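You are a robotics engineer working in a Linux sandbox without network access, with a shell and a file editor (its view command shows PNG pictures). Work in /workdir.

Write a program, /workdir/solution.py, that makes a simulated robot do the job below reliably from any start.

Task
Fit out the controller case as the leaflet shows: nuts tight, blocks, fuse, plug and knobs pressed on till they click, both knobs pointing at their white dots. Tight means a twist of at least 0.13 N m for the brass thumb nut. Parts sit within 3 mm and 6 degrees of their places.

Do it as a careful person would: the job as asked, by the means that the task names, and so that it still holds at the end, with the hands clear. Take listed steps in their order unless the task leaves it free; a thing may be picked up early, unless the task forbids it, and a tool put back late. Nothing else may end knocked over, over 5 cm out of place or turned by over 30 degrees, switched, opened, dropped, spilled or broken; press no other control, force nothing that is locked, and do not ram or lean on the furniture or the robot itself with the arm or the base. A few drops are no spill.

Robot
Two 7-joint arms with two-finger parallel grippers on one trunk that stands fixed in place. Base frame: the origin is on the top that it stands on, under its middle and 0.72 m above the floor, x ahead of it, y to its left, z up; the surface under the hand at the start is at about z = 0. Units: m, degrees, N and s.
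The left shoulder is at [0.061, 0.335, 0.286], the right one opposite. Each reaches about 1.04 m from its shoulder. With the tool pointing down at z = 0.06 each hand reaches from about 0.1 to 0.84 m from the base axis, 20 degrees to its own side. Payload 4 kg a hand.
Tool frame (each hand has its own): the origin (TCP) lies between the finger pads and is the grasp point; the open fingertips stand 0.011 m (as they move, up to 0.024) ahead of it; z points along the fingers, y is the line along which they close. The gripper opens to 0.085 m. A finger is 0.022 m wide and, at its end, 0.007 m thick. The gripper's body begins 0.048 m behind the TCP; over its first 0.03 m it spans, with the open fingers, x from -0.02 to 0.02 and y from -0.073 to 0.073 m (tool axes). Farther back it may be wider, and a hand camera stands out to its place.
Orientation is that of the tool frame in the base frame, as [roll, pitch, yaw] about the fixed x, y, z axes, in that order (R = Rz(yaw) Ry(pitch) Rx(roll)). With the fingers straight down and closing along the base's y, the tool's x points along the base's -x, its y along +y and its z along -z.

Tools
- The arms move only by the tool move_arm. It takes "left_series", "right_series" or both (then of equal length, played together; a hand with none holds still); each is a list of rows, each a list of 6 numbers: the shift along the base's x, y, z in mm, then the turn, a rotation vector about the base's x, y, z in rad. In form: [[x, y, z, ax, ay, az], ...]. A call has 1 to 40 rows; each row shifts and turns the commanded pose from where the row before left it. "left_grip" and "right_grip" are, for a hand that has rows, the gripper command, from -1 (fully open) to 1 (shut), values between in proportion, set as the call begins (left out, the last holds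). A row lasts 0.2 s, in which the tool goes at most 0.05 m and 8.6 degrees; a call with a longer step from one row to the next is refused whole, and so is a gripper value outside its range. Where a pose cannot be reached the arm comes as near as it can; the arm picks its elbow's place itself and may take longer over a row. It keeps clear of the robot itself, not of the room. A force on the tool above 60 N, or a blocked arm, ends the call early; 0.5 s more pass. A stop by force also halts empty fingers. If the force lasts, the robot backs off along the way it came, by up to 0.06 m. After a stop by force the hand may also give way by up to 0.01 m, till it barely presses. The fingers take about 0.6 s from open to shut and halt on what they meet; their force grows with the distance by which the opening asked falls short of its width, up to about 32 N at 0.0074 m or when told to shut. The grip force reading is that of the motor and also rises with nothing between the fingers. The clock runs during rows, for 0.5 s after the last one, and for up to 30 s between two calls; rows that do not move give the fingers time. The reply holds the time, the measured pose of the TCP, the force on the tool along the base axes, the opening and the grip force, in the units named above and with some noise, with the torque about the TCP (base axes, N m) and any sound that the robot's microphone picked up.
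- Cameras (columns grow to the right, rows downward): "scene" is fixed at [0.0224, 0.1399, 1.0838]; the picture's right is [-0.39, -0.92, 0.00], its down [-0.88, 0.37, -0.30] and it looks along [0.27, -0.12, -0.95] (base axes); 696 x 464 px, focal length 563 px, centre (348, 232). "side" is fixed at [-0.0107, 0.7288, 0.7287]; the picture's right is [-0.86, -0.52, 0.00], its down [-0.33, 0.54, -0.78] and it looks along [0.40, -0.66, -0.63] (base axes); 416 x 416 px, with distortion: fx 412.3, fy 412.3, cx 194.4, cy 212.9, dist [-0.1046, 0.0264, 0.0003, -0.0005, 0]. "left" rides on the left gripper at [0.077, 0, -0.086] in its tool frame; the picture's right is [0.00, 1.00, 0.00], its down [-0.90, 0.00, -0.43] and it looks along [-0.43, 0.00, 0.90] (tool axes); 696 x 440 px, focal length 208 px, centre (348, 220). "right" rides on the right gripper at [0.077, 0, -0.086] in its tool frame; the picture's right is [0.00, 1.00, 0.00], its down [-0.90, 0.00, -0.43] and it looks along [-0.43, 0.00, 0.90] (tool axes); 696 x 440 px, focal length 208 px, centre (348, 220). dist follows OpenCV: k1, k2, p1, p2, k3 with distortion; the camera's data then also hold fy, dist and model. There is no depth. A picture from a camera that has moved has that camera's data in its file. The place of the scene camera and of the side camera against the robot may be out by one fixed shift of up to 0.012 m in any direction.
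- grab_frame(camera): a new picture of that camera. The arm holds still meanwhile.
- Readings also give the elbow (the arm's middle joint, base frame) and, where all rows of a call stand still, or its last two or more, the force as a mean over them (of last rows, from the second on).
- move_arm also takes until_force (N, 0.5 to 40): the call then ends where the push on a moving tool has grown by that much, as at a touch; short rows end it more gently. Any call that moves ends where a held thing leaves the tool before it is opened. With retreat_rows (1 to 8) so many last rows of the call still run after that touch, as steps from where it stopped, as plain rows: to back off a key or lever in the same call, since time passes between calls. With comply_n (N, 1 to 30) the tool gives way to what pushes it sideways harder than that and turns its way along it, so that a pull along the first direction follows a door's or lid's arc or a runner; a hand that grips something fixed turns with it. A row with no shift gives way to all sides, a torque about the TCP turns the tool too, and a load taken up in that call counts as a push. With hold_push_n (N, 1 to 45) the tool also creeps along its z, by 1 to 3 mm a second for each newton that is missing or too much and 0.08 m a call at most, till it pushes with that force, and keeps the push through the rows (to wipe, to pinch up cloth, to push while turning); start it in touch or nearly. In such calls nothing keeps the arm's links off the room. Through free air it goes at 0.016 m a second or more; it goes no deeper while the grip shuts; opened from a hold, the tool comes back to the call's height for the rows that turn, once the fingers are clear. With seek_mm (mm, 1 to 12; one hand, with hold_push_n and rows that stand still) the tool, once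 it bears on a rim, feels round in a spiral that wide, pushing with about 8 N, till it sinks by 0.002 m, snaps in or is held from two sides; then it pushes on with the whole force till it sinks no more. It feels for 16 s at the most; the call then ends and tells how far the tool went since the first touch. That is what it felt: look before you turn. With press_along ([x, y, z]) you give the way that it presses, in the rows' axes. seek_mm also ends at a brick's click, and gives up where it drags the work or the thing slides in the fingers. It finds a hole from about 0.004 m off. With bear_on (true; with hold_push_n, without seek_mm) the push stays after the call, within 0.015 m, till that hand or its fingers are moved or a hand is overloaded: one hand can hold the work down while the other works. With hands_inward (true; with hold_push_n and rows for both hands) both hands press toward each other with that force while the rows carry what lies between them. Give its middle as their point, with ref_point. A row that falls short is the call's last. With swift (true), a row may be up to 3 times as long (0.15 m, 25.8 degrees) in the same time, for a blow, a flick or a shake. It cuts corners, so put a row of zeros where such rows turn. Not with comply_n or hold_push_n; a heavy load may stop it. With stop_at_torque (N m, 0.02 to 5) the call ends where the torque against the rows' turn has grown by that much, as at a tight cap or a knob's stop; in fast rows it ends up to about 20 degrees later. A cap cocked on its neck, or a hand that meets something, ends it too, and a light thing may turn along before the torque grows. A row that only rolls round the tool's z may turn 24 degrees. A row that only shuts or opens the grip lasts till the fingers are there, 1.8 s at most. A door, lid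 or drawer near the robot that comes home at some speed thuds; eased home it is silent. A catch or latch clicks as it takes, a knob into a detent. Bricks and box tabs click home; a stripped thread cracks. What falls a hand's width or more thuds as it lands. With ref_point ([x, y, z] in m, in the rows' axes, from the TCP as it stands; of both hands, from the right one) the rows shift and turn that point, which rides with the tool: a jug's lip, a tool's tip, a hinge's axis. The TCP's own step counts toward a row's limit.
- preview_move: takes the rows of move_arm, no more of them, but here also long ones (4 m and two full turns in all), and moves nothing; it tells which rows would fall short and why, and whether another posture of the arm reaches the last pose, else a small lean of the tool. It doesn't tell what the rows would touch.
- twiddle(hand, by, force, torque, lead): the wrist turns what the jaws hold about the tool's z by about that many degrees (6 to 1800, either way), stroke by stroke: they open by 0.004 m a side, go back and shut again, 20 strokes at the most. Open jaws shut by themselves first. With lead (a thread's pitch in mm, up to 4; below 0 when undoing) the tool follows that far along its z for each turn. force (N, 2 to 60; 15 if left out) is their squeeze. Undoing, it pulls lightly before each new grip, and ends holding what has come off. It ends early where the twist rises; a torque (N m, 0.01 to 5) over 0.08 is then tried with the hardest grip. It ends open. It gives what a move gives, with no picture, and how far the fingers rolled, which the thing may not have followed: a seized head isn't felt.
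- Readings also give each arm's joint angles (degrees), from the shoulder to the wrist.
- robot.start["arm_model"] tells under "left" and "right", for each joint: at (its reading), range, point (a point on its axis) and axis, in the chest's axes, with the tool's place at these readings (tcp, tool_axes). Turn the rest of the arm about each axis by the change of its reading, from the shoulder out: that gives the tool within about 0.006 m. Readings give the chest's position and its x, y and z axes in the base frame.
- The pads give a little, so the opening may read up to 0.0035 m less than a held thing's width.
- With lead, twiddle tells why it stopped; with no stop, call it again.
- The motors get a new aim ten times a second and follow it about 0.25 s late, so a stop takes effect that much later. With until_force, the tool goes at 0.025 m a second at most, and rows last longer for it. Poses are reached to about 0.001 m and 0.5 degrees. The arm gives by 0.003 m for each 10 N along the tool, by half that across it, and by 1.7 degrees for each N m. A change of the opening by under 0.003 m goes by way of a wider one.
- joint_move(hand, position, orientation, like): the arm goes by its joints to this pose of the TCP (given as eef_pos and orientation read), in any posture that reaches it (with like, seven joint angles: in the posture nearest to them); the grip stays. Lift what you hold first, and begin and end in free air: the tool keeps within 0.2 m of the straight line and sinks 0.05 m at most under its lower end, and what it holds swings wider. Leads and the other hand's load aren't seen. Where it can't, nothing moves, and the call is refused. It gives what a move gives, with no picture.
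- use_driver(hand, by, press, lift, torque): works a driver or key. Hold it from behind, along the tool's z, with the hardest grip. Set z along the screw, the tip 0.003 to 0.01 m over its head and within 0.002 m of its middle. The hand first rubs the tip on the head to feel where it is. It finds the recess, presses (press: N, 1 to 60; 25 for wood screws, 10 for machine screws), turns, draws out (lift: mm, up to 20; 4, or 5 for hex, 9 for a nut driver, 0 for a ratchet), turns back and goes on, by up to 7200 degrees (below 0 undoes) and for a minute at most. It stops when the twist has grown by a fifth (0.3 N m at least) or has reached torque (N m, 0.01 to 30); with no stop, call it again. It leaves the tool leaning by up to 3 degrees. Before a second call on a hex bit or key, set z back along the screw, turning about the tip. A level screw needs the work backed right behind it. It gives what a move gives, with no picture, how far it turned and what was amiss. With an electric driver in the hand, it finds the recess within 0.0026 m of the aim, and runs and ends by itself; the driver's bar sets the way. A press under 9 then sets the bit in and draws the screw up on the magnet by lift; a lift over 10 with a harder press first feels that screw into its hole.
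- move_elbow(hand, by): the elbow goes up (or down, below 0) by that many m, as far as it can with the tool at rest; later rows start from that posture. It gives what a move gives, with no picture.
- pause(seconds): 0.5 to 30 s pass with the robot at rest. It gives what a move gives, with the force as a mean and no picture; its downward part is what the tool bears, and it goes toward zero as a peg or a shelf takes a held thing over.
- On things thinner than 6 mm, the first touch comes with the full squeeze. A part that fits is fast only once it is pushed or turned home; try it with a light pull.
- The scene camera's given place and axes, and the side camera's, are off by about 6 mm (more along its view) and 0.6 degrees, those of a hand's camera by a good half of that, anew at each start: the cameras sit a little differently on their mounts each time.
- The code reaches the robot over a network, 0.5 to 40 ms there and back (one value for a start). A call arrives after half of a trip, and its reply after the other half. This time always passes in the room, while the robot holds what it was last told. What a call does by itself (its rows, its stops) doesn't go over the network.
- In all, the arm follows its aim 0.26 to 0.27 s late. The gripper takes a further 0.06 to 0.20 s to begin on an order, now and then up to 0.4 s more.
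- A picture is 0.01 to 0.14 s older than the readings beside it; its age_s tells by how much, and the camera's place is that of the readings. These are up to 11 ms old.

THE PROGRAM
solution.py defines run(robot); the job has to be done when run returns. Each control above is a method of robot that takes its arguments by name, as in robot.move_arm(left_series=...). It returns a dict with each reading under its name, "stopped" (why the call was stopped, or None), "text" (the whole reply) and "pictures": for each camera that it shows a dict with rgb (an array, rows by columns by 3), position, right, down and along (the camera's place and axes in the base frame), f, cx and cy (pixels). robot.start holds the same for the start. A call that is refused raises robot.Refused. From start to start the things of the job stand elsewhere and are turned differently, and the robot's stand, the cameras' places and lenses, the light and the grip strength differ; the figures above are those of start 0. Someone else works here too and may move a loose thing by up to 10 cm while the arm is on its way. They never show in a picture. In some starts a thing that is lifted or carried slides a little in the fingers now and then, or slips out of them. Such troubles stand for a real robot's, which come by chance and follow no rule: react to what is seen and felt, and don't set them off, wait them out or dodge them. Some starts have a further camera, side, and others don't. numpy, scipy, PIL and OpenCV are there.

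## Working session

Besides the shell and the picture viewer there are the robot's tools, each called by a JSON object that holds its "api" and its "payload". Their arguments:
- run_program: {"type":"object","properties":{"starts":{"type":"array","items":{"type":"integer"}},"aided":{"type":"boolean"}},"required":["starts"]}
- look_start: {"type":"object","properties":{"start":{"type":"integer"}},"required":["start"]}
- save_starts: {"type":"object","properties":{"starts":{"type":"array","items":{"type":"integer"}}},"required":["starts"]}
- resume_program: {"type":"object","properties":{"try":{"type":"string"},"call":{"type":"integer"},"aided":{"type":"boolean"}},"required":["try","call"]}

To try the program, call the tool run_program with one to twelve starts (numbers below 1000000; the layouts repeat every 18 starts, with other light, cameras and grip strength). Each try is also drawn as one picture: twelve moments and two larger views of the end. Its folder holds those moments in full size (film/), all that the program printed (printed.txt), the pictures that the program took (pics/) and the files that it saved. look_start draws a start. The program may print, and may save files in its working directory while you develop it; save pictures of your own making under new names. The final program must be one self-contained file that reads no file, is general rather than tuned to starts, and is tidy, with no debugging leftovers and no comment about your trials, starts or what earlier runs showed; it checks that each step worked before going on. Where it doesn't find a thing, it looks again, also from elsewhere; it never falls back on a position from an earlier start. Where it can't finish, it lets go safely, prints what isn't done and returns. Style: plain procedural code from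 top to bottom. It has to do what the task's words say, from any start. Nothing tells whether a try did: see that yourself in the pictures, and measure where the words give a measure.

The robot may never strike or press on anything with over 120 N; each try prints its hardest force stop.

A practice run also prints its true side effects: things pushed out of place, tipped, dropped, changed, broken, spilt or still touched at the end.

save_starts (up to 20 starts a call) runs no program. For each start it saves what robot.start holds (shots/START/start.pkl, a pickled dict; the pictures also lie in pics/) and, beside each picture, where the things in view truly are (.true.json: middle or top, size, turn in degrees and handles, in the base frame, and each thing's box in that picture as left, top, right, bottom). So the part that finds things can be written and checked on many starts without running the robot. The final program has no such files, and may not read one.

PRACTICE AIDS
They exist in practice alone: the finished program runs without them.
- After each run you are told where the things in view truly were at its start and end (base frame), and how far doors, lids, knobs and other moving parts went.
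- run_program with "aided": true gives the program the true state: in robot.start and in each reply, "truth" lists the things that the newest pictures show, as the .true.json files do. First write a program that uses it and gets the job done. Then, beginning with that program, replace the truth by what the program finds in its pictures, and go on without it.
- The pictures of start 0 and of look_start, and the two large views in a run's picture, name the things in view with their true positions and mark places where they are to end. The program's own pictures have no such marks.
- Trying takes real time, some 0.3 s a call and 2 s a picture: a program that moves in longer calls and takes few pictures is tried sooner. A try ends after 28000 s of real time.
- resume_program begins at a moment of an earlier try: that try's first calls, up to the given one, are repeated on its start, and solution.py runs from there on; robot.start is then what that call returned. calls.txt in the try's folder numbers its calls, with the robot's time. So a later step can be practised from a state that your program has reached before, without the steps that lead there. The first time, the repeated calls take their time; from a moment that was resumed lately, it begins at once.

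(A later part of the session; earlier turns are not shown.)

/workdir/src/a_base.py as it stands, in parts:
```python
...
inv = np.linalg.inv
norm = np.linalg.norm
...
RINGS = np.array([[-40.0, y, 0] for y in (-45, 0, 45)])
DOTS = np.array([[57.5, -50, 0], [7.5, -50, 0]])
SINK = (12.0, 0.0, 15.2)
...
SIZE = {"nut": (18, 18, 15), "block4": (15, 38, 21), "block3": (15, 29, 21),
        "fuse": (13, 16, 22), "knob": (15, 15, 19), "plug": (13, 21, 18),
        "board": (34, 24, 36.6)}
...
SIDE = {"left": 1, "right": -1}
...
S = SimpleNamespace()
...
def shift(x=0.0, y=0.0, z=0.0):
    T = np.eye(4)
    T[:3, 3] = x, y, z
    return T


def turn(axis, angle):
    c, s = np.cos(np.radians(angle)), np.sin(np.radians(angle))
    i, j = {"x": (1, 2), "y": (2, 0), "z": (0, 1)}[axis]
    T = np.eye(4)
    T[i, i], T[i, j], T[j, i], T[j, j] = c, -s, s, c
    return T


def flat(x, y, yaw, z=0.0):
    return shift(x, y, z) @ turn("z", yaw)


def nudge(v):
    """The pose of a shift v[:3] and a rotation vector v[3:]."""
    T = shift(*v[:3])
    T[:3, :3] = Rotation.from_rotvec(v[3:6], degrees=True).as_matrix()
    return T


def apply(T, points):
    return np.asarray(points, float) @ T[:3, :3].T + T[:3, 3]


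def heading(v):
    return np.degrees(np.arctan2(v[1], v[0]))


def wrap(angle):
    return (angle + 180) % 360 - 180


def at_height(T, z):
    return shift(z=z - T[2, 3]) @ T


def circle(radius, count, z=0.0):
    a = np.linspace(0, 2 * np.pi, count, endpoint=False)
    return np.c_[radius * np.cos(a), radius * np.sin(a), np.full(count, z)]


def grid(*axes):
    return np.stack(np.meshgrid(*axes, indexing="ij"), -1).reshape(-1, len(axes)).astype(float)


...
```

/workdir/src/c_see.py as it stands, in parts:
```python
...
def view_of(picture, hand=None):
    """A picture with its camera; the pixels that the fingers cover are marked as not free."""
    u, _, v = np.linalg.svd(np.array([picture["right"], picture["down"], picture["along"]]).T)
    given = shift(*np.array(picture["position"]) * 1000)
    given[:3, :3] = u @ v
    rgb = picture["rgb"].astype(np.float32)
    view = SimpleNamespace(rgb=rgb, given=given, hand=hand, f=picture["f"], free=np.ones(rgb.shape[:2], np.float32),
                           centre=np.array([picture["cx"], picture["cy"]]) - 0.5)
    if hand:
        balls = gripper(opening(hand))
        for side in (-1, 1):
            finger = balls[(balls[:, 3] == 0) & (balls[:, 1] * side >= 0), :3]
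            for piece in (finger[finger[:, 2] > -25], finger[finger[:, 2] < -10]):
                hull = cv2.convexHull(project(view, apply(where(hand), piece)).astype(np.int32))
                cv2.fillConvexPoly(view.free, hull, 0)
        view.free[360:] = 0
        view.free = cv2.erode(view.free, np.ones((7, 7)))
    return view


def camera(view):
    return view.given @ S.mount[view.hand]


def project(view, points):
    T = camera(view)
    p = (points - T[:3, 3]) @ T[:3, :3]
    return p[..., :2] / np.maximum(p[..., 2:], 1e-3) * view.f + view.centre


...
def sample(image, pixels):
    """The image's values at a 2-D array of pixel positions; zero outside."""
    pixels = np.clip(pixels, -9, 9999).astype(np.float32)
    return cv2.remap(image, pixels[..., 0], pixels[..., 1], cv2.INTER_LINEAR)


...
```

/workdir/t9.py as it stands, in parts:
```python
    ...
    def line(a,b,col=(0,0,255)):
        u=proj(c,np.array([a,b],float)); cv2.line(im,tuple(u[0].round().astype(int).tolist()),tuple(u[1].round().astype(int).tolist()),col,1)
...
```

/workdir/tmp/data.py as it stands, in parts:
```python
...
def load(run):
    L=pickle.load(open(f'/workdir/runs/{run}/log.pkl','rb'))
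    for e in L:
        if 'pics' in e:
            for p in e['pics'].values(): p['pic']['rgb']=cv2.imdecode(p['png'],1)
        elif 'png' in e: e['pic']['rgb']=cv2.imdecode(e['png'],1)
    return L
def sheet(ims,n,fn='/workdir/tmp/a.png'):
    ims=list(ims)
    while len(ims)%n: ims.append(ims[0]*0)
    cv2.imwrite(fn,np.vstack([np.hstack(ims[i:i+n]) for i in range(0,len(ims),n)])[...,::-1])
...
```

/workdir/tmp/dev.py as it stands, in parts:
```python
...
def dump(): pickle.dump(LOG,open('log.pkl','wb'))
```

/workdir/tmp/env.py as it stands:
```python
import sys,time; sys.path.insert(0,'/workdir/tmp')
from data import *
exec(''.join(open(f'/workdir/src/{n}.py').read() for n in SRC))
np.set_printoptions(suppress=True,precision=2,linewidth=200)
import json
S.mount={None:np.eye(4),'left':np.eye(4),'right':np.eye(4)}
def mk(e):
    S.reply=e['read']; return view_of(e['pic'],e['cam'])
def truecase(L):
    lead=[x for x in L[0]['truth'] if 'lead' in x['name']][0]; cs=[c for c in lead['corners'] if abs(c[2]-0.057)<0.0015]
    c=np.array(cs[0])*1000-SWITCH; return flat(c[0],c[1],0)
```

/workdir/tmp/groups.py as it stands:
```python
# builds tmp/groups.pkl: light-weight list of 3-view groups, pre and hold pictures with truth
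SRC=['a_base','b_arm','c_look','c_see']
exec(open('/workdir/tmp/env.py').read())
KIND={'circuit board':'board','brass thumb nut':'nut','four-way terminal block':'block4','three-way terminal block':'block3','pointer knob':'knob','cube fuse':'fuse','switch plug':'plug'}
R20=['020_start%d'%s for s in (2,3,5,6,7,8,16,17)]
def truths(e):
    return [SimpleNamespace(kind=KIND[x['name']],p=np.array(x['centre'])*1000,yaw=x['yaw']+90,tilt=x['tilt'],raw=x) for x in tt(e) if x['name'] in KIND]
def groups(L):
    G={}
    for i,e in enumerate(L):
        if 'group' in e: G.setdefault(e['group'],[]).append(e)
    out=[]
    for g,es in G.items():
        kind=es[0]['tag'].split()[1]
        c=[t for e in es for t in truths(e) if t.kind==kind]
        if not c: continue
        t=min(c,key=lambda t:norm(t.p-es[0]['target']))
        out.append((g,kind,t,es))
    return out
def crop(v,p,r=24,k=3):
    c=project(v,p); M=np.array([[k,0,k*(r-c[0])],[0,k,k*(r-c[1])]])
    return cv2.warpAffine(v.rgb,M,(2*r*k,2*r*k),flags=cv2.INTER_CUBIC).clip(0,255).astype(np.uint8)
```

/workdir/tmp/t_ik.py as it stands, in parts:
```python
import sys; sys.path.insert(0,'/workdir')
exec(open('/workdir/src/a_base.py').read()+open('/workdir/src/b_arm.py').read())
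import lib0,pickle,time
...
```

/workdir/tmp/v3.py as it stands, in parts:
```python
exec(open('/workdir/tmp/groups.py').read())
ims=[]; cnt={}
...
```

View /workdir/tmp/a.png

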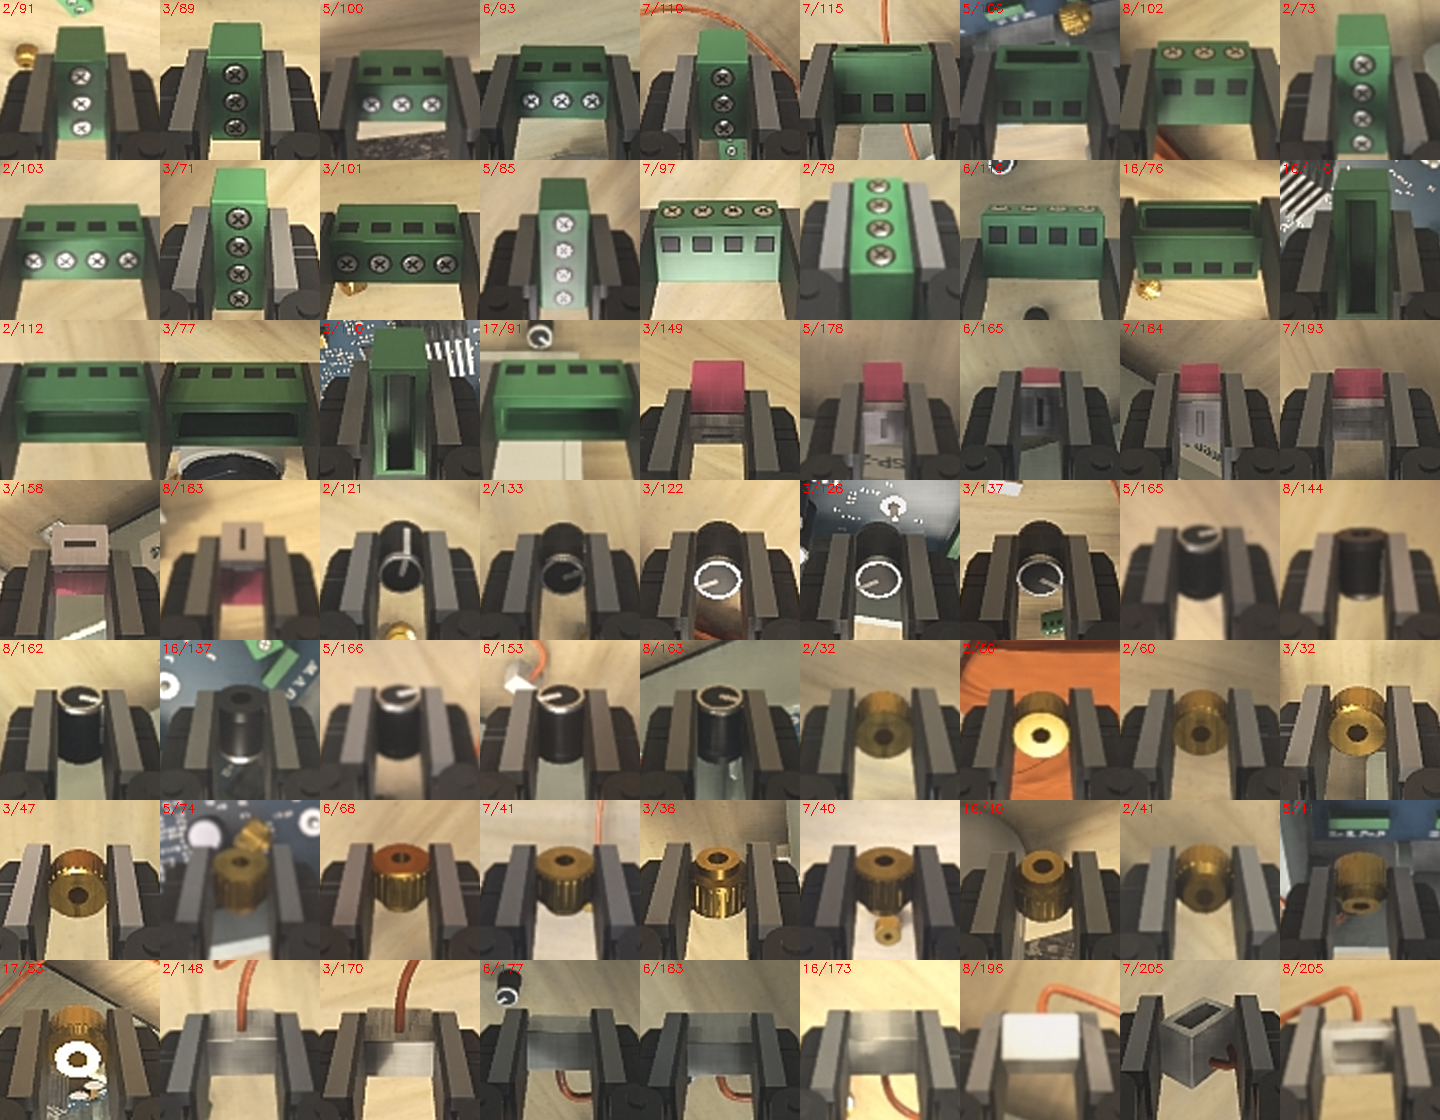

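```bash
cd /workdir && grep -h " hold " runs/015_*/ev.txt runs/020_*/ev.txt runs/01[6-9]*/ev.txt | python -c "
import sys,re,numpy as np
n=0
for l in sys.stdin:
    m=re.search(r'hold (\w+) d \[(.*?)\] tilt (\S+) dyaw (\S+)',l)
    if not m: continue
    d=np.array(m.group(2).split(),float); n+=1
    if np.linalg.norm(d)>1.7: print(m.group(1),d,m.group(3),m.group(4),end=' | ')
print(n)"; grep -c "slipped" runs/020_*/ev.txt;  grep -c " pick " runs/020_*/ev.txt
```

```text
block3 [ 1.6 -0.1  1.2] 1 -0.2 | block4 [-0.6  0.   3. ] 1 -0.1 | block4 [-3.3  0.1  0.7] 4 -0.0 | knob [-9.   0.2  6.4] 6 23.8 | knob [-1.4  0.3 -7.8] 0 -9.0 | plug [-0.5 -0.2 -2.6] 16 1.2 | board [1.  0.4 2.5] 0 -0.0 | knob [ 1.2 -0.3 -2. ] 31 15.7 | knob [-0.9  0.2 -6.9] 79 51.9 | block4 [ 0.6 -0.3  2.7] 120 179.8 | plug [8.7 0.3 9.4] 29 -0.8 | board [0.2 0.2 2.5] 1 -0.1 | block4 [-1.3  0.1  1.6] 25 0.1 | block4 [0.6 0.7 1.6] 1 0.0 | plug [-1.2 -0.3 -5.4] 87 -138.9 | plug [ 4.4  0.3 -2.9] 53 -0.2 | 506
runs/020_start16/ev.txt:2
runs/020_start17/ev.txt:0
runs/020_start2/ev.txt:1
runs/020_start3/ev.txt:0
runs/020_start5/ev.txt:0
runs/020_start6/ev.txt:0
runs/020_start7/ev.txt:0
runs/020_start8/ev.txt:0
runs/020_start16/ev.txt:18
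runs/020_start17/ev.txt:9
runs/020_start2/ev.txt:15
runs/020_start3/ev.txt:17
runs/020_start5/ev.txt:19
runs/020_start6/ev.txt:20
runs/020_start7/ev.txt:20
runs/020_start8/ev.txt:19
```

```bash
cd /workdir && cat > tmp/v4.py <<'E'
exec(open('/workdir/tmp/groups.py').read())
import matplotlib; matplotlib.use('Agg')
E
python -c "import matplotlib" ; cat > tmp/v4.py <<'E'
exec(open('/workdir/tmp/groups.py').read())
# colour statistics relative to wood chroma (per camera) for pixels at true part centres
def lab(rgb):
    c=np.log(rgb+15); return np.stack([c.mean(-1),c[...,0]-c[...,1],(c[...,0]+c[...,1])/2-c[...,2]],-1)
D={}
for run in R20:
    L=load(run); S.mount=L[0]['mount']; case=L[0]['case']; wood={}
    for h in SIDE:
        px=[]
        for e in L[1:]:
            if e['tag']=='cal' and e['cam']==h:
                v=mk(e); P=project(v,apply(case,grid(np.arange(-150,100,10),np.r_[-260:-140:10,150:260:10],[0])))[None]
                ok=sample(v.free,P)[0]>.99; px.append(lab(sample(v.rgb,P)[0][ok]))
        wood[h]=np.median(np.vstack(px),0)
    print(run,wood)
    for e in L[1:]:
        if not e['tag'].startswith(('side','survey')): continue
        v=mk(e); f=lab(cv2.GaussianBlur(v.rgb,(0,0),0.7))-wood[e['cam']]
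        w=(np.abs(f[...,1])<.06)&(np.abs(f[...,2])<.1)&(v.free>0)
        if w.sum()<500: print('few',w.sum()); continue
        f[...,0]-=np.median(f[...,0][w])
        eye=camera(v)[:3,3]
        def add(k,pts):
            P=project(v,pts)[None]; ok=sample(v.free,P)[0]>.99
            D.setdefault(k,[]).append(sample(f,P)[0][ok])
        for t in truths(e):
            if norm(t.p-eye)>330 or t.kind=='board': continue
            if norm((t.p-e.get('target',t.p))[:2])>20: continue
            add(t.kind[:5],t.p+np.random.uniform(-4.5,4.5,(30,3)))
            if t.p[2]<20: add('wood',at_height(shift(*t.p),0)[:3,3]+circle(30,30))
            else: add('pcb',at_height(shift(*t.p),34)[:3,3]+circle(22,30))
        for x in tt(e):
            if 'lead' in x['name']:
                c=np.array(x['corners'])*1000; c=c[(c[:,2]<70)&(norm(c-eye,axis=1)<300)]
                if len(c): add('lead',c)
D={k:np.vstack(v) for k,v in D.items()}
pickle.dump(D,open('tmp/col.pkl','wb'))
ims=[]
for k,v in D.items():
    print(k,len(v),np.percentile(v,[10,50,90],axis=0).T.round(2).tolist())
    for (i,j,ri,rj) in ((1,2,(-.8,1.2),(-1.2,.8)),(0,2,(-1.6,.8),(-1.2,.8))):
        H=np.histogram2d(v[:,j],v[:,i],(100,100),(rj,ri))[0][::-1]; H=np.sqrt(H/H.max())
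        im=cv2.cvtColor(cv2.resize((255-255*H).astype(np.uint8),(300,300),interpolation=0),cv2.COLOR_GRAY2RGB)
        for g in np.arange(-1.6,1.3,.2):
            col=(255,0,0) if abs(g)<.01 else (180,200,255)
            x=int((g-ri[0])/(ri[1]-ri[0])*300); y=int(300-(g-rj[0])/(rj[1]-rj[0])*300)
            o=im.copy(); cv2.line(o,(x,0),(x,300),col); cv2.line(o,(0,y),(300,y),col); im=np.minimum(im,o)
        cv2.putText(im,k+(' a-b' if i else ' l-b'),(5,15),0,.5,(0,0,0)); cv2.rectangle(im,(0,0),(299,299),(0,0,0)); ims.append(im)
sheet(ims,4)
E
python tmp/v4.py
```

```text
020_start2 {'left': array([5.23, 0.09, 0.26], dtype=float32), 'right': array([5.22, 0.08, 0.25], dtype=float32)}
020_start3 {'left': array([5.19, 0.12, 0.32], dtype=float32), 'right': array([5.12, 0.12, 0.34], dtype=float32)}
020_start5 {'left': array([5.14, 0.11, 0.26], dtype=float32), 'right': array([5.05, 0.1 , 0.23], dtype=float32)}
020_start6 {'left': array([5.26, 0.11, 0.27], dtype=float32), 'right': array([5.09, 0.05, 0.21], dtype=float32)}
020_start7 {'left': array([5.27, 0.09, 0.22], dtype=float32), 'right': array([5.14, 0.11, 0.3 ], dtype=float32)}
020_start8 {'left': array([5.14, 0.08, 0.3 ], dtype=float32), 'right': array([5.11, 0.12, 0.33], dtype=float32)}
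020_start16 {'left': array([5.32, 0.04, 0.3 ], dtype=float32), 'right': array([4.99, 0.12, 0.34], dtype=float32)}
020_start17 {'left': array([5.27, 0.11, 0.36], dtype=float32), 'right': array([5.26, 0.13, 0.38], dtype=float32)}
lead 1296 [[-1.0, -0.32, 0.17], [-0.1, 0.11, 0.3], [-0.21, -0.02, 0.23]]
nut 5157 [[-0.66, -0.15, 0.22], [-0.07, 0.07, 0.15], [0.01, 0.35, 0.48]]
wood 13952 [[-0.26, -0.02, 0.13], [-0.01, 0.02, 0.04], [-0.04, 0.02, 0.06]]
block 5340 [[-0.62, -0.19, 0.07], [-0.43, -0.35, -0.15], [-0.21, -0.15, -0.11]]
knob 3390 [[-0.93, -0.58, 0.08], [-0.09, -0.07, -0.01], [-0.26, -0.22, -0.16]]
fuse 1290 [[-0.27, -0.0, 0.33], [-0.07, 0.25, 0.53], [-0.25, -0.16, -0.11]]
plug 990 [[-0.28, 0.18, 0.35], [-0.11, -0.07, -0.02], [-0.3, -0.2, -0.1]]
pcb 1880 [[-0.84, -0.51, -0.07], [-0.28, -0.15, -0.02], [-0.43, -0.29, -0.09]]Traceback (most recent call last):
  File "<string>", line 1, in <module>
    import matplotlib
ModuleNotFoundError: No module named 'matplotlib'
```

View /workdir/tmp/a.png

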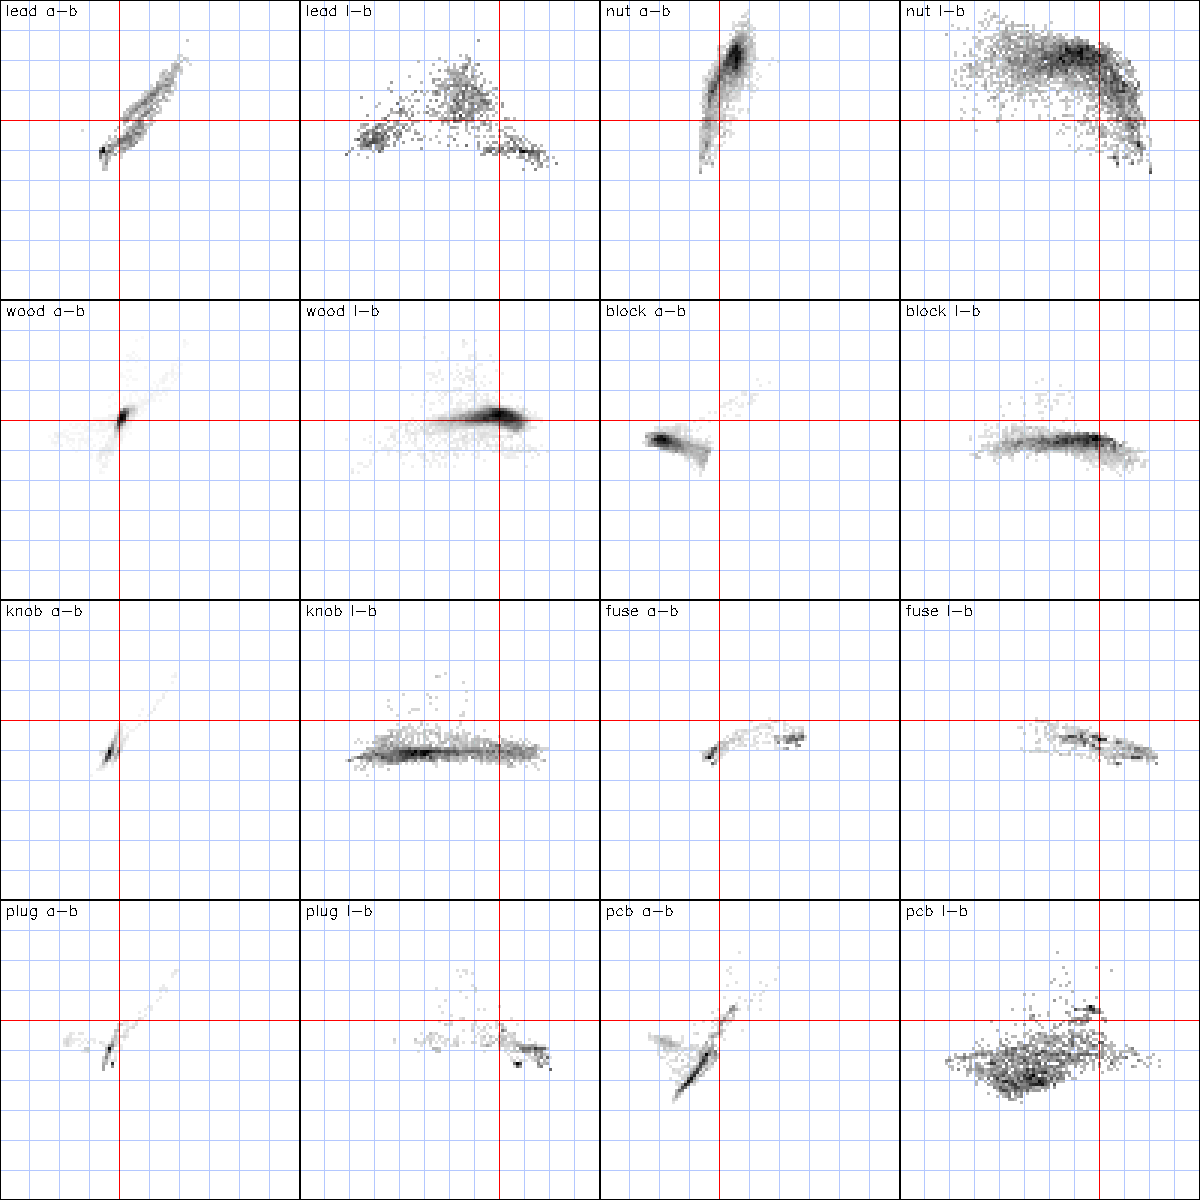

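```bash
cd /workdir && cat > src/d_shape.py <<'E'


# ---------------------------------------------------------------- shapes

def edges(corners, left, right, sharp=1, tone=0, step=2.5):
    """Samples along a line of corners: place, run, normals of the faces on either side, and looks.

    A line that isn't sharp shows only on the outline; tone is 1 where its left is the brighter side.
    """
    samples = []
    for a, b in zip(corners, corners[1:]):
        a, run, count = np.array(a), np.subtract(b, a), int(np.ceil(norm(np.subtract(b, a)) / step))
        outward = np.cross(run / norm(run), left) if right is None else right
        samples += [np.r_[a + run * (i + 0.5) / count, run / count, left, outward, sharp, tone, 1]
                    for i in range(count)]
    return np.array(samples)


def ring(corners):
    return np.vstack([corners, corners[:1]])


def oblong(x, y):
    return np.array([[x, -y, 0], [x, y, 0], [-x, y, 0], [-x, -y, 0]]) / 2


def prism(corners, low, high, step=2.5):
    sides = np.cross(np.diff(ring(corners), axis=0), (0, 0, 1))
    sides /= norm(sides, axis=1, keepdims=True)
    return np.vstack([edges(ring(corners + (0, 0, high)), (0, 0, 1), None, step=step),
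                      edges(ring(corners + (0, 0, low))[::-1], (0, 0, -1), None, step=step)]
                     + [edges([p + (0, 0, low), p + (0, 0, high)], sides[i - 1], sides[i], len(corners) == 4, 0, step)
                        for i, p in enumerate(corners)])


def mark(corners, T, tone, step=2.5):
    """The border of a brighter (tone 1) or darker (tone -1) patch in the x-y plane of T."""
    return edges(apply(T, ring(corners)), T[:3, 2], T[:3, 2], 1, tone, step)


def band(corners, z, tone):
    """The line round a prism above which it is brighter."""
    normals = np.cross(np.diff(ring(corners), axis=0), (0, 0, 1))
    return np.vstack([edges(ring(corners)[i:i + 2] + (0, 0, z), n / norm(n), n / norm(n), 1, tone)
                      for i, n in enumerate(normals)])


def underside(z):
    return shift(z=z) @ turn("x", 180)


def block_shape(ways):
    length = 9.2 * ways + 1
    pieces = [prism(oblong(15, length), -10.5, 10.5), mark(oblong(8.4, length - 5), underside(-10.5), -1)]
    for y in 9.2 * (np.arange(ways) - (ways - 1) / 2):
        pieces.append(mark(circle(2.7, 8), shift(0, y, 10.5), 1))
        pieces += [mark(oblong(5, 5), shift(7.5 * s, y, 4) @ turn("y", 90 * s), -1) for s in (-1, 1)]
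    return pieces


def nut_shape():
    collar = prism(circle(5.6, 12), -7.5, -3.5)
    collar[:, 14] = 0.3
    return [prism(circle(8.8, 20), -3.5, 7.5, 3), collar,
            mark(circle(2.6, 8), shift(z=7.5), -1), mark(circle(2.6, 8), underside(-7.5), -1)]


def knob_shape():
    rim = ring(circle(5.5, 16, 9.5) * (-1, -1, 1))[1:-1]
    return [prism(circle(7.2, 16), -9.5, 9.5, 3), band(circle(7.2, 16), 8, 1),
            edges(rim, (0, 0, 1), (0, 0, 1), 1, -1), mark(circle(3, 8), underside(-9.5), -1),
            edges([(-5.5, -0.9, 9.5), (0, -0.9, 9.5), (0, 0.9, 9.5), (-5.5, 0.9, 9.5)], (0, 0, 1), (0, 0, 1), 1, 1, 1)]


def board_shape():
    pieces = [edges(ring(oblong(203, 155)), (0, 0, 1), (0, 0, -1), step=8)]
    pieces += [mark(circle(7, 12), shift(*p), 1, 4) for p in RINGS]
    pieces += [mark(circle(2.85, 8), shift(*p), 1) for p in DOTS]
    pieces += [mark(oblong(7, 22.6 if y == 0 else 32), shift(-81, y, 7.7), 1, 4) for y in (-52, 0, 52)]
    pieces += [mark(circle(8, 12), shift(x, y, 33), 1, 4) for x, y in ((14, 39), (8, 60))]
    return [piece - np.r_[SINK, np.zeros(12)] for piece in pieces]


SHAPE = {kind: np.vstack(pieces).astype(np.float32) for kind, pieces in {
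    "block4": block_shape(4), "block3": block_shape(3), "nut": nut_shape(), "knob": knob_shape(),
    "fuse": [prism(oblong(13, 16), -11, 11), band(oblong(13, 16), 8, 1), mark(oblong(1.8, 9), shift(z=11), -1),
             mark(oblong(7, 10), underside(-11), -1)],
    "plug": [prism(oblong(13, 21), -9, 9), mark(oblong(7, 15), underside(-9), -1)],
    "board": board_shape(),
    "leaflet": [edges(apply(turn("y", -63) @ shift(148.5), ring(oblong(297, 420))), turn("y", -63)[:3, 2],
                      -turn("y", -63)[:3, 2], step=12)]}.items()}


# ---------------------------------------------------------------- colours and edges in a picture

# Hues against the bench's wood, as log(red / green) and log(yellow / blue).
HUES = {"wood": (0, 0), "green": (-0.33, -0.14), "pink": (0.33, -0.12), "brass": (0.06, 0.3),
        "grey": (-0.06, -0.18), "blue": (-0.2, -0.36), "orange": (0.26, 0.18)}
PAINT = {"nut": ["brass"], "block4": ["green"], "block3": ["green"], "fuse": ["pink", "grey"],
         "knob": ["grey"], "plug": ["grey"], "board": ["blue"], "leaflet": ["grey"]}


def blur(image, sigma):
    return cv2.GaussianBlur(image, (0, 0), sigma)


def slopes(image):
    return [cv2.Sobel(image, cv2.CV_32F, *axis, scale=1 / 8) for axis in ((1, 0), (0, 1))]


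def tones(rgb):
    r, g, b = np.moveaxis(np.log(rgb + 15), -1, 0)
    return np.stack([(r + g + b) / 3, r - g, (r + g) / 2 - b], -1)


def learn_wood(views):
    """The colour of the bench beside the case, as this camera shows it."""
    points = apply(S.case, grid(np.arange(-150, 100, 10), np.r_[-260:-140:10, 150:260:10], [0]))[None]
    seen = [tones(sample(view.rgb, project(view, points)))[sample(view.free, project(view, points)) > 0.99]
            for view in views]
    S.wood[views[0].hand] = np.median(np.vstack(seen), axis=0)


def hue(view, name):
    """How much each pixel looks like this colour, from 0 to 1."""
    if not view.hues:
        colour = tones(blur(view.rgb, 0.8))[..., 1:] - S.wood[view.hand][1:]
        nearness = np.stack([-((colour - np.float32(h)) ** 2).sum(2) / 0.012 for h in HUES.values()])
        nearness = np.exp(nearness - nearness.max(0))
        view.hues = dict(zip(HUES, nearness / nearness.sum(0)))
    return view.hues[name]


def edge_maps(view, kind, sigma):
    """Per pixel: the run of edges (as a doubled angle), the slope of brightness, and that of the kind's paint."""
    key = (*PAINT[kind], sigma)
    if key not in view.maps:
        x, y = slopes(blur(tones(view.rgb), 0.7) * np.float32([1, 1.2, 1.2]))
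        energy = blur((x * x + y * y).sum(2), 2) + 0.02 ** 2
        run = np.dstack([(x * x - y * y).sum(2), 2 * (x * y).sum(2)]) / energy[..., None]
        run /= np.sqrt(norm(run, axis=2, keepdims=True) + 0.3)
        paint = slopes(blur(sum(hue(view, name) for name in PAINT[kind]), 0.7))
        maps = np.dstack([run, x[..., 0] / np.sqrt(energy), y[..., 0] / np.sqrt(energy), 2 * paint[0], 2 * paint[1]])
        view.maps[key] = np.dstack([blur(maps * view.free[..., None], sigma) * np.sqrt(1 + sigma), view.free])
    return view.maps[key]


def evidence(kind, poses, views, sigma):
    """For each pose: how much of the shape's edges the views bear out, and how much of them is in view (mm)."""
    shape, total, length = SHAPE[kind], 0, 0
    for view in views:
        T = (inv(camera(view)) @ poses).astype(np.float32)
        place, run = (T[:, :3, :3] @ shape[:, i:i + 3].T for i in (0, 3))
        place += T[:, :3, 3:]
        toward = -(T[:, :3, 3:] * T[:, :3, :3]).sum(1)
        toward /= norm(toward, axis=1, keepdims=True)
        left, right = toward @ shape[:, 6:9].T, toward @ shape[:, 9:12].T
        u, v = (place[:, i] / np.maximum(place[:, 2], 1) for i in (0, 1))
        du, dv = run[:, 0] - u * run[:, 2], run[:, 1] - v * run[:, 2]
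        size = np.hypot(du, dv) + 1e-6
        du, dv = du / size, dv / size
        maps = np.moveaxis(sample(edge_maps(view, kind, sigma), np.stack([u, v], -1) * view.f + view.centre), -1, 0)
        rim = (left > 0).astype(np.float32) - (right > 0)
        weight = size * maps[6] * (np.abs(rim) + shape[:, 12] * np.clip(3 * np.minimum(left, right), 0, 1))
        weight *= toward[:, 2:] <= shape[:, 14]
        plain = maps[0] * (dv * dv - du * du) - 2 * maps[1] * du * dv
        signed = shape[:, 13] * (maps[2] * dv - maps[3] * du) + rim * (maps[4] * dv - maps[5] * du)
        total = total + (weight * (plain * (1 - 0.7 * np.abs(shape[:, 13])) + signed)).sum(1)
        length = length + weight.sum(1)
    return total, length


def merit(kind, poses, views, sigma):
    total, length = evidence(kind, poses, views, sigma)
    return (total - 0.3 * length) / len(views)


def polish(kind, T, views, spread, frame=np.eye(4), sigmas=(2, 1, 0.5)):
    """The pose near T that fits best; spread tells how far to try along and about the frame's axes."""
    spread, count = np.array(spread, float), 20 * np.count_nonzero(spread)
    for sigma in np.repeat(sigmas, 3):
        steps = np.r_[np.zeros((1, 6)), np.random.normal(size=(count, 6)) * spread]
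        pivot = shift(*T[:3, 3]) @ shift(*-frame[:3, 3]) @ frame
        scores = merit(kind, pivot @ nudge(steps) @ inv(pivot) @ T, views, sigma)
        T = pivot @ nudge(steps[np.argsort(scores)[-4:]].mean(0)) @ inv(pivot) @ T
        spread *= 0.72
    return T
E
python - <<'E'
import re
s=open('/workdir/src/a_base.py').read()
s=s.replace('''    """The pose of a shift v[:3] and a rotation vector v[3:]."""
    T = shift(*v[:3])
    T[:3, :3] = Rotation.from_rotvec(v[3:6], degrees=True).as_matrix()
    return T''','''    """The pose, or poses, of a shift v[:3] and a rotation vector v[3:]."""
    T = np.tile(np.eye(4), v.shape[:-1] + (1, 1))
    T[..., :3, 3], T[..., :3, :3] = v[..., :3], Rotation.from_rotvec(v[..., 3:], degrees=True).as_matrix()
    return T''')
open('/workdir/src/a_base.py','w').write(s)
s=open('/workdir/src/c_see.py').read()
s=s.replace('''centre=np.array([picture["cx"], picture["cy"]]) - 0.5)''','''centre=np.float32([picture["cx"], picture["cy"]]) - 0.5, hues={}, maps={})''')
open('/workdir/src/c_see.py','w').write(s)
s=open('/workdir/tmp/groups.py').read()
s=s.replace("SRC=['a_base','b_arm','c_look','c_see']","SRC=['a_base','b_arm','c_look','c_see','d_shape']+(['d_think'] if __import__('os').path.exists('/workdir/src/d_think.py') else [])+['e_job']")
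s+='''
def opened(run):
    L=load(run); S.mount=L[0]['mount']; S.case=L[0]['case']; S.wood={}; S.things=[]; S.fitted=[]; S.leaflet=None; S.working=None
    for h in SIDE:
        vs=[mk(e) for e in L[1:] if e['tag']=='cal' and e['cam']==h]
        if vs: learn_wood(vs)
    return L
def draw(v,kind,T,p=None,r=24,k=3,col=(255,0,255)):
    p=T[:3,3] if p is None else p
    im=crop(v,p,r,k).copy(); c=project(v,p); sh=SHAPE[kind]
    t=apply(inv(T),camera(v)[:3,3]); t/=norm(t); l,rr=sh[:,6:9]@t,sh[:,9:12]@t
    w=(np.abs((l>0)*1.-(rr>0))+sh[:,12]*np.clip(3*np.minimum(l,rr),0,1))*(t[2]<=sh[:,14])
    for q in (project(v,apply(T,sh[w>.3,:3]))-c+r)*k: cv2.circle(im,(int(round(q[0])),int(round(q[1]))),0,col,-1)
    return im
'''
open('/workdir/tmp/groups.py','w').write(s)
E
cat > tmp/t1.py <<'E'
exec(open('/workdir/tmp/groups.py').read())
print({k:len(v) for k,v in SHAPE.items()})
ims=[]; res={}; cnt={}
for run in R20[:5]:
    L=opened(run)
    for g,kind,t,es in groups(L):
        if len(es)<3 or norm(t.p-es[0]['target'])>45 or t.tilt>1 or t.p[2]>20: continue
        vs=[mk(e) for e in es]; T0=flat(*t.p[:2],t.yaw,t.p[2])
        if kind=='board': T0=T0@shift(SINK[0])
        else: T0[2,3]=SIZE[kind][2]/2
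        t0=time.time(); T=polish(kind,T0@flat(2,-2,6 if kind!='board' else 2),vs,(2,2,0,0,0,6 if kind!='board' else 2)); dt=time.time()-t0
        tot,ln=evidence(kind,T[None],vs,0.5)
        res.setdefault(kind,[]).append(np.r_[(T-T0)[:2,3],wrap(heading(T[:2,0])-t.yaw),tot/ln,ln/3,dt])
        cnt[kind]=cnt.get(kind,0)+1
        if cnt[kind]<=3 and kind!='board': ims+=[draw(v,kind,T,r=20,k=4) for v in vs]
for k,r in res.items():
    r=np.array(r); print(k,len(r),'rms',np.sqrt((r[:,:3]**2).mean(0)),'max',np.abs(r[:,:3]).max(0),'q',np.percentile(r[:,3],[0,50,100]),'len',r[:,4].mean().round(),'t',r[:,5].mean().round(2))
sheet(ims,9)
E
python tmp/t1.py
```

```text
{'block4': 256, 'block3': 208, 'nut': 208, 'knob': 212, 'fuse': 138, 'plug': 110, 'board': 248, 'leaflet': 120}
board 5 rms [0.68 0.62 0.19] max [1.02 0.95 0.32] q [1.89 1.94 2.1 ] len 1035.0 t 0.53
nut 20 rms [0.6  0.77 7.56] max [ 1.55  1.45 13.95] q [1.33 1.59 1.82] len 103.0 t 0.49
block4 14 rms [0.64 0.71 0.31] max [0.94 1.2  0.6 ] q [1.28 1.48 1.52] len 267.0 t 0.49
block3 5 rms [0.87 0.69 0.31] max [1.19 1.1  0.52] q [1.36 1.43 1.44] len 211.0 t 0.49
knob 14 rms [0.7  0.61 4.15] max [1.14 1.34 6.99] q [1.42 1.49 1.54] len 137.0 t 0.49
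fuse 6 rms [0.65 0.42 0.57] max [1.1  0.85 1.33] q [1.48 1.53 1.72] len 155.0 t 0.49
plug 6 rms [0.74 0.4  0.66] max [1.61 0.71 0.93] q [1.02 1.27 1.46] len 114.0 t 0.48
```

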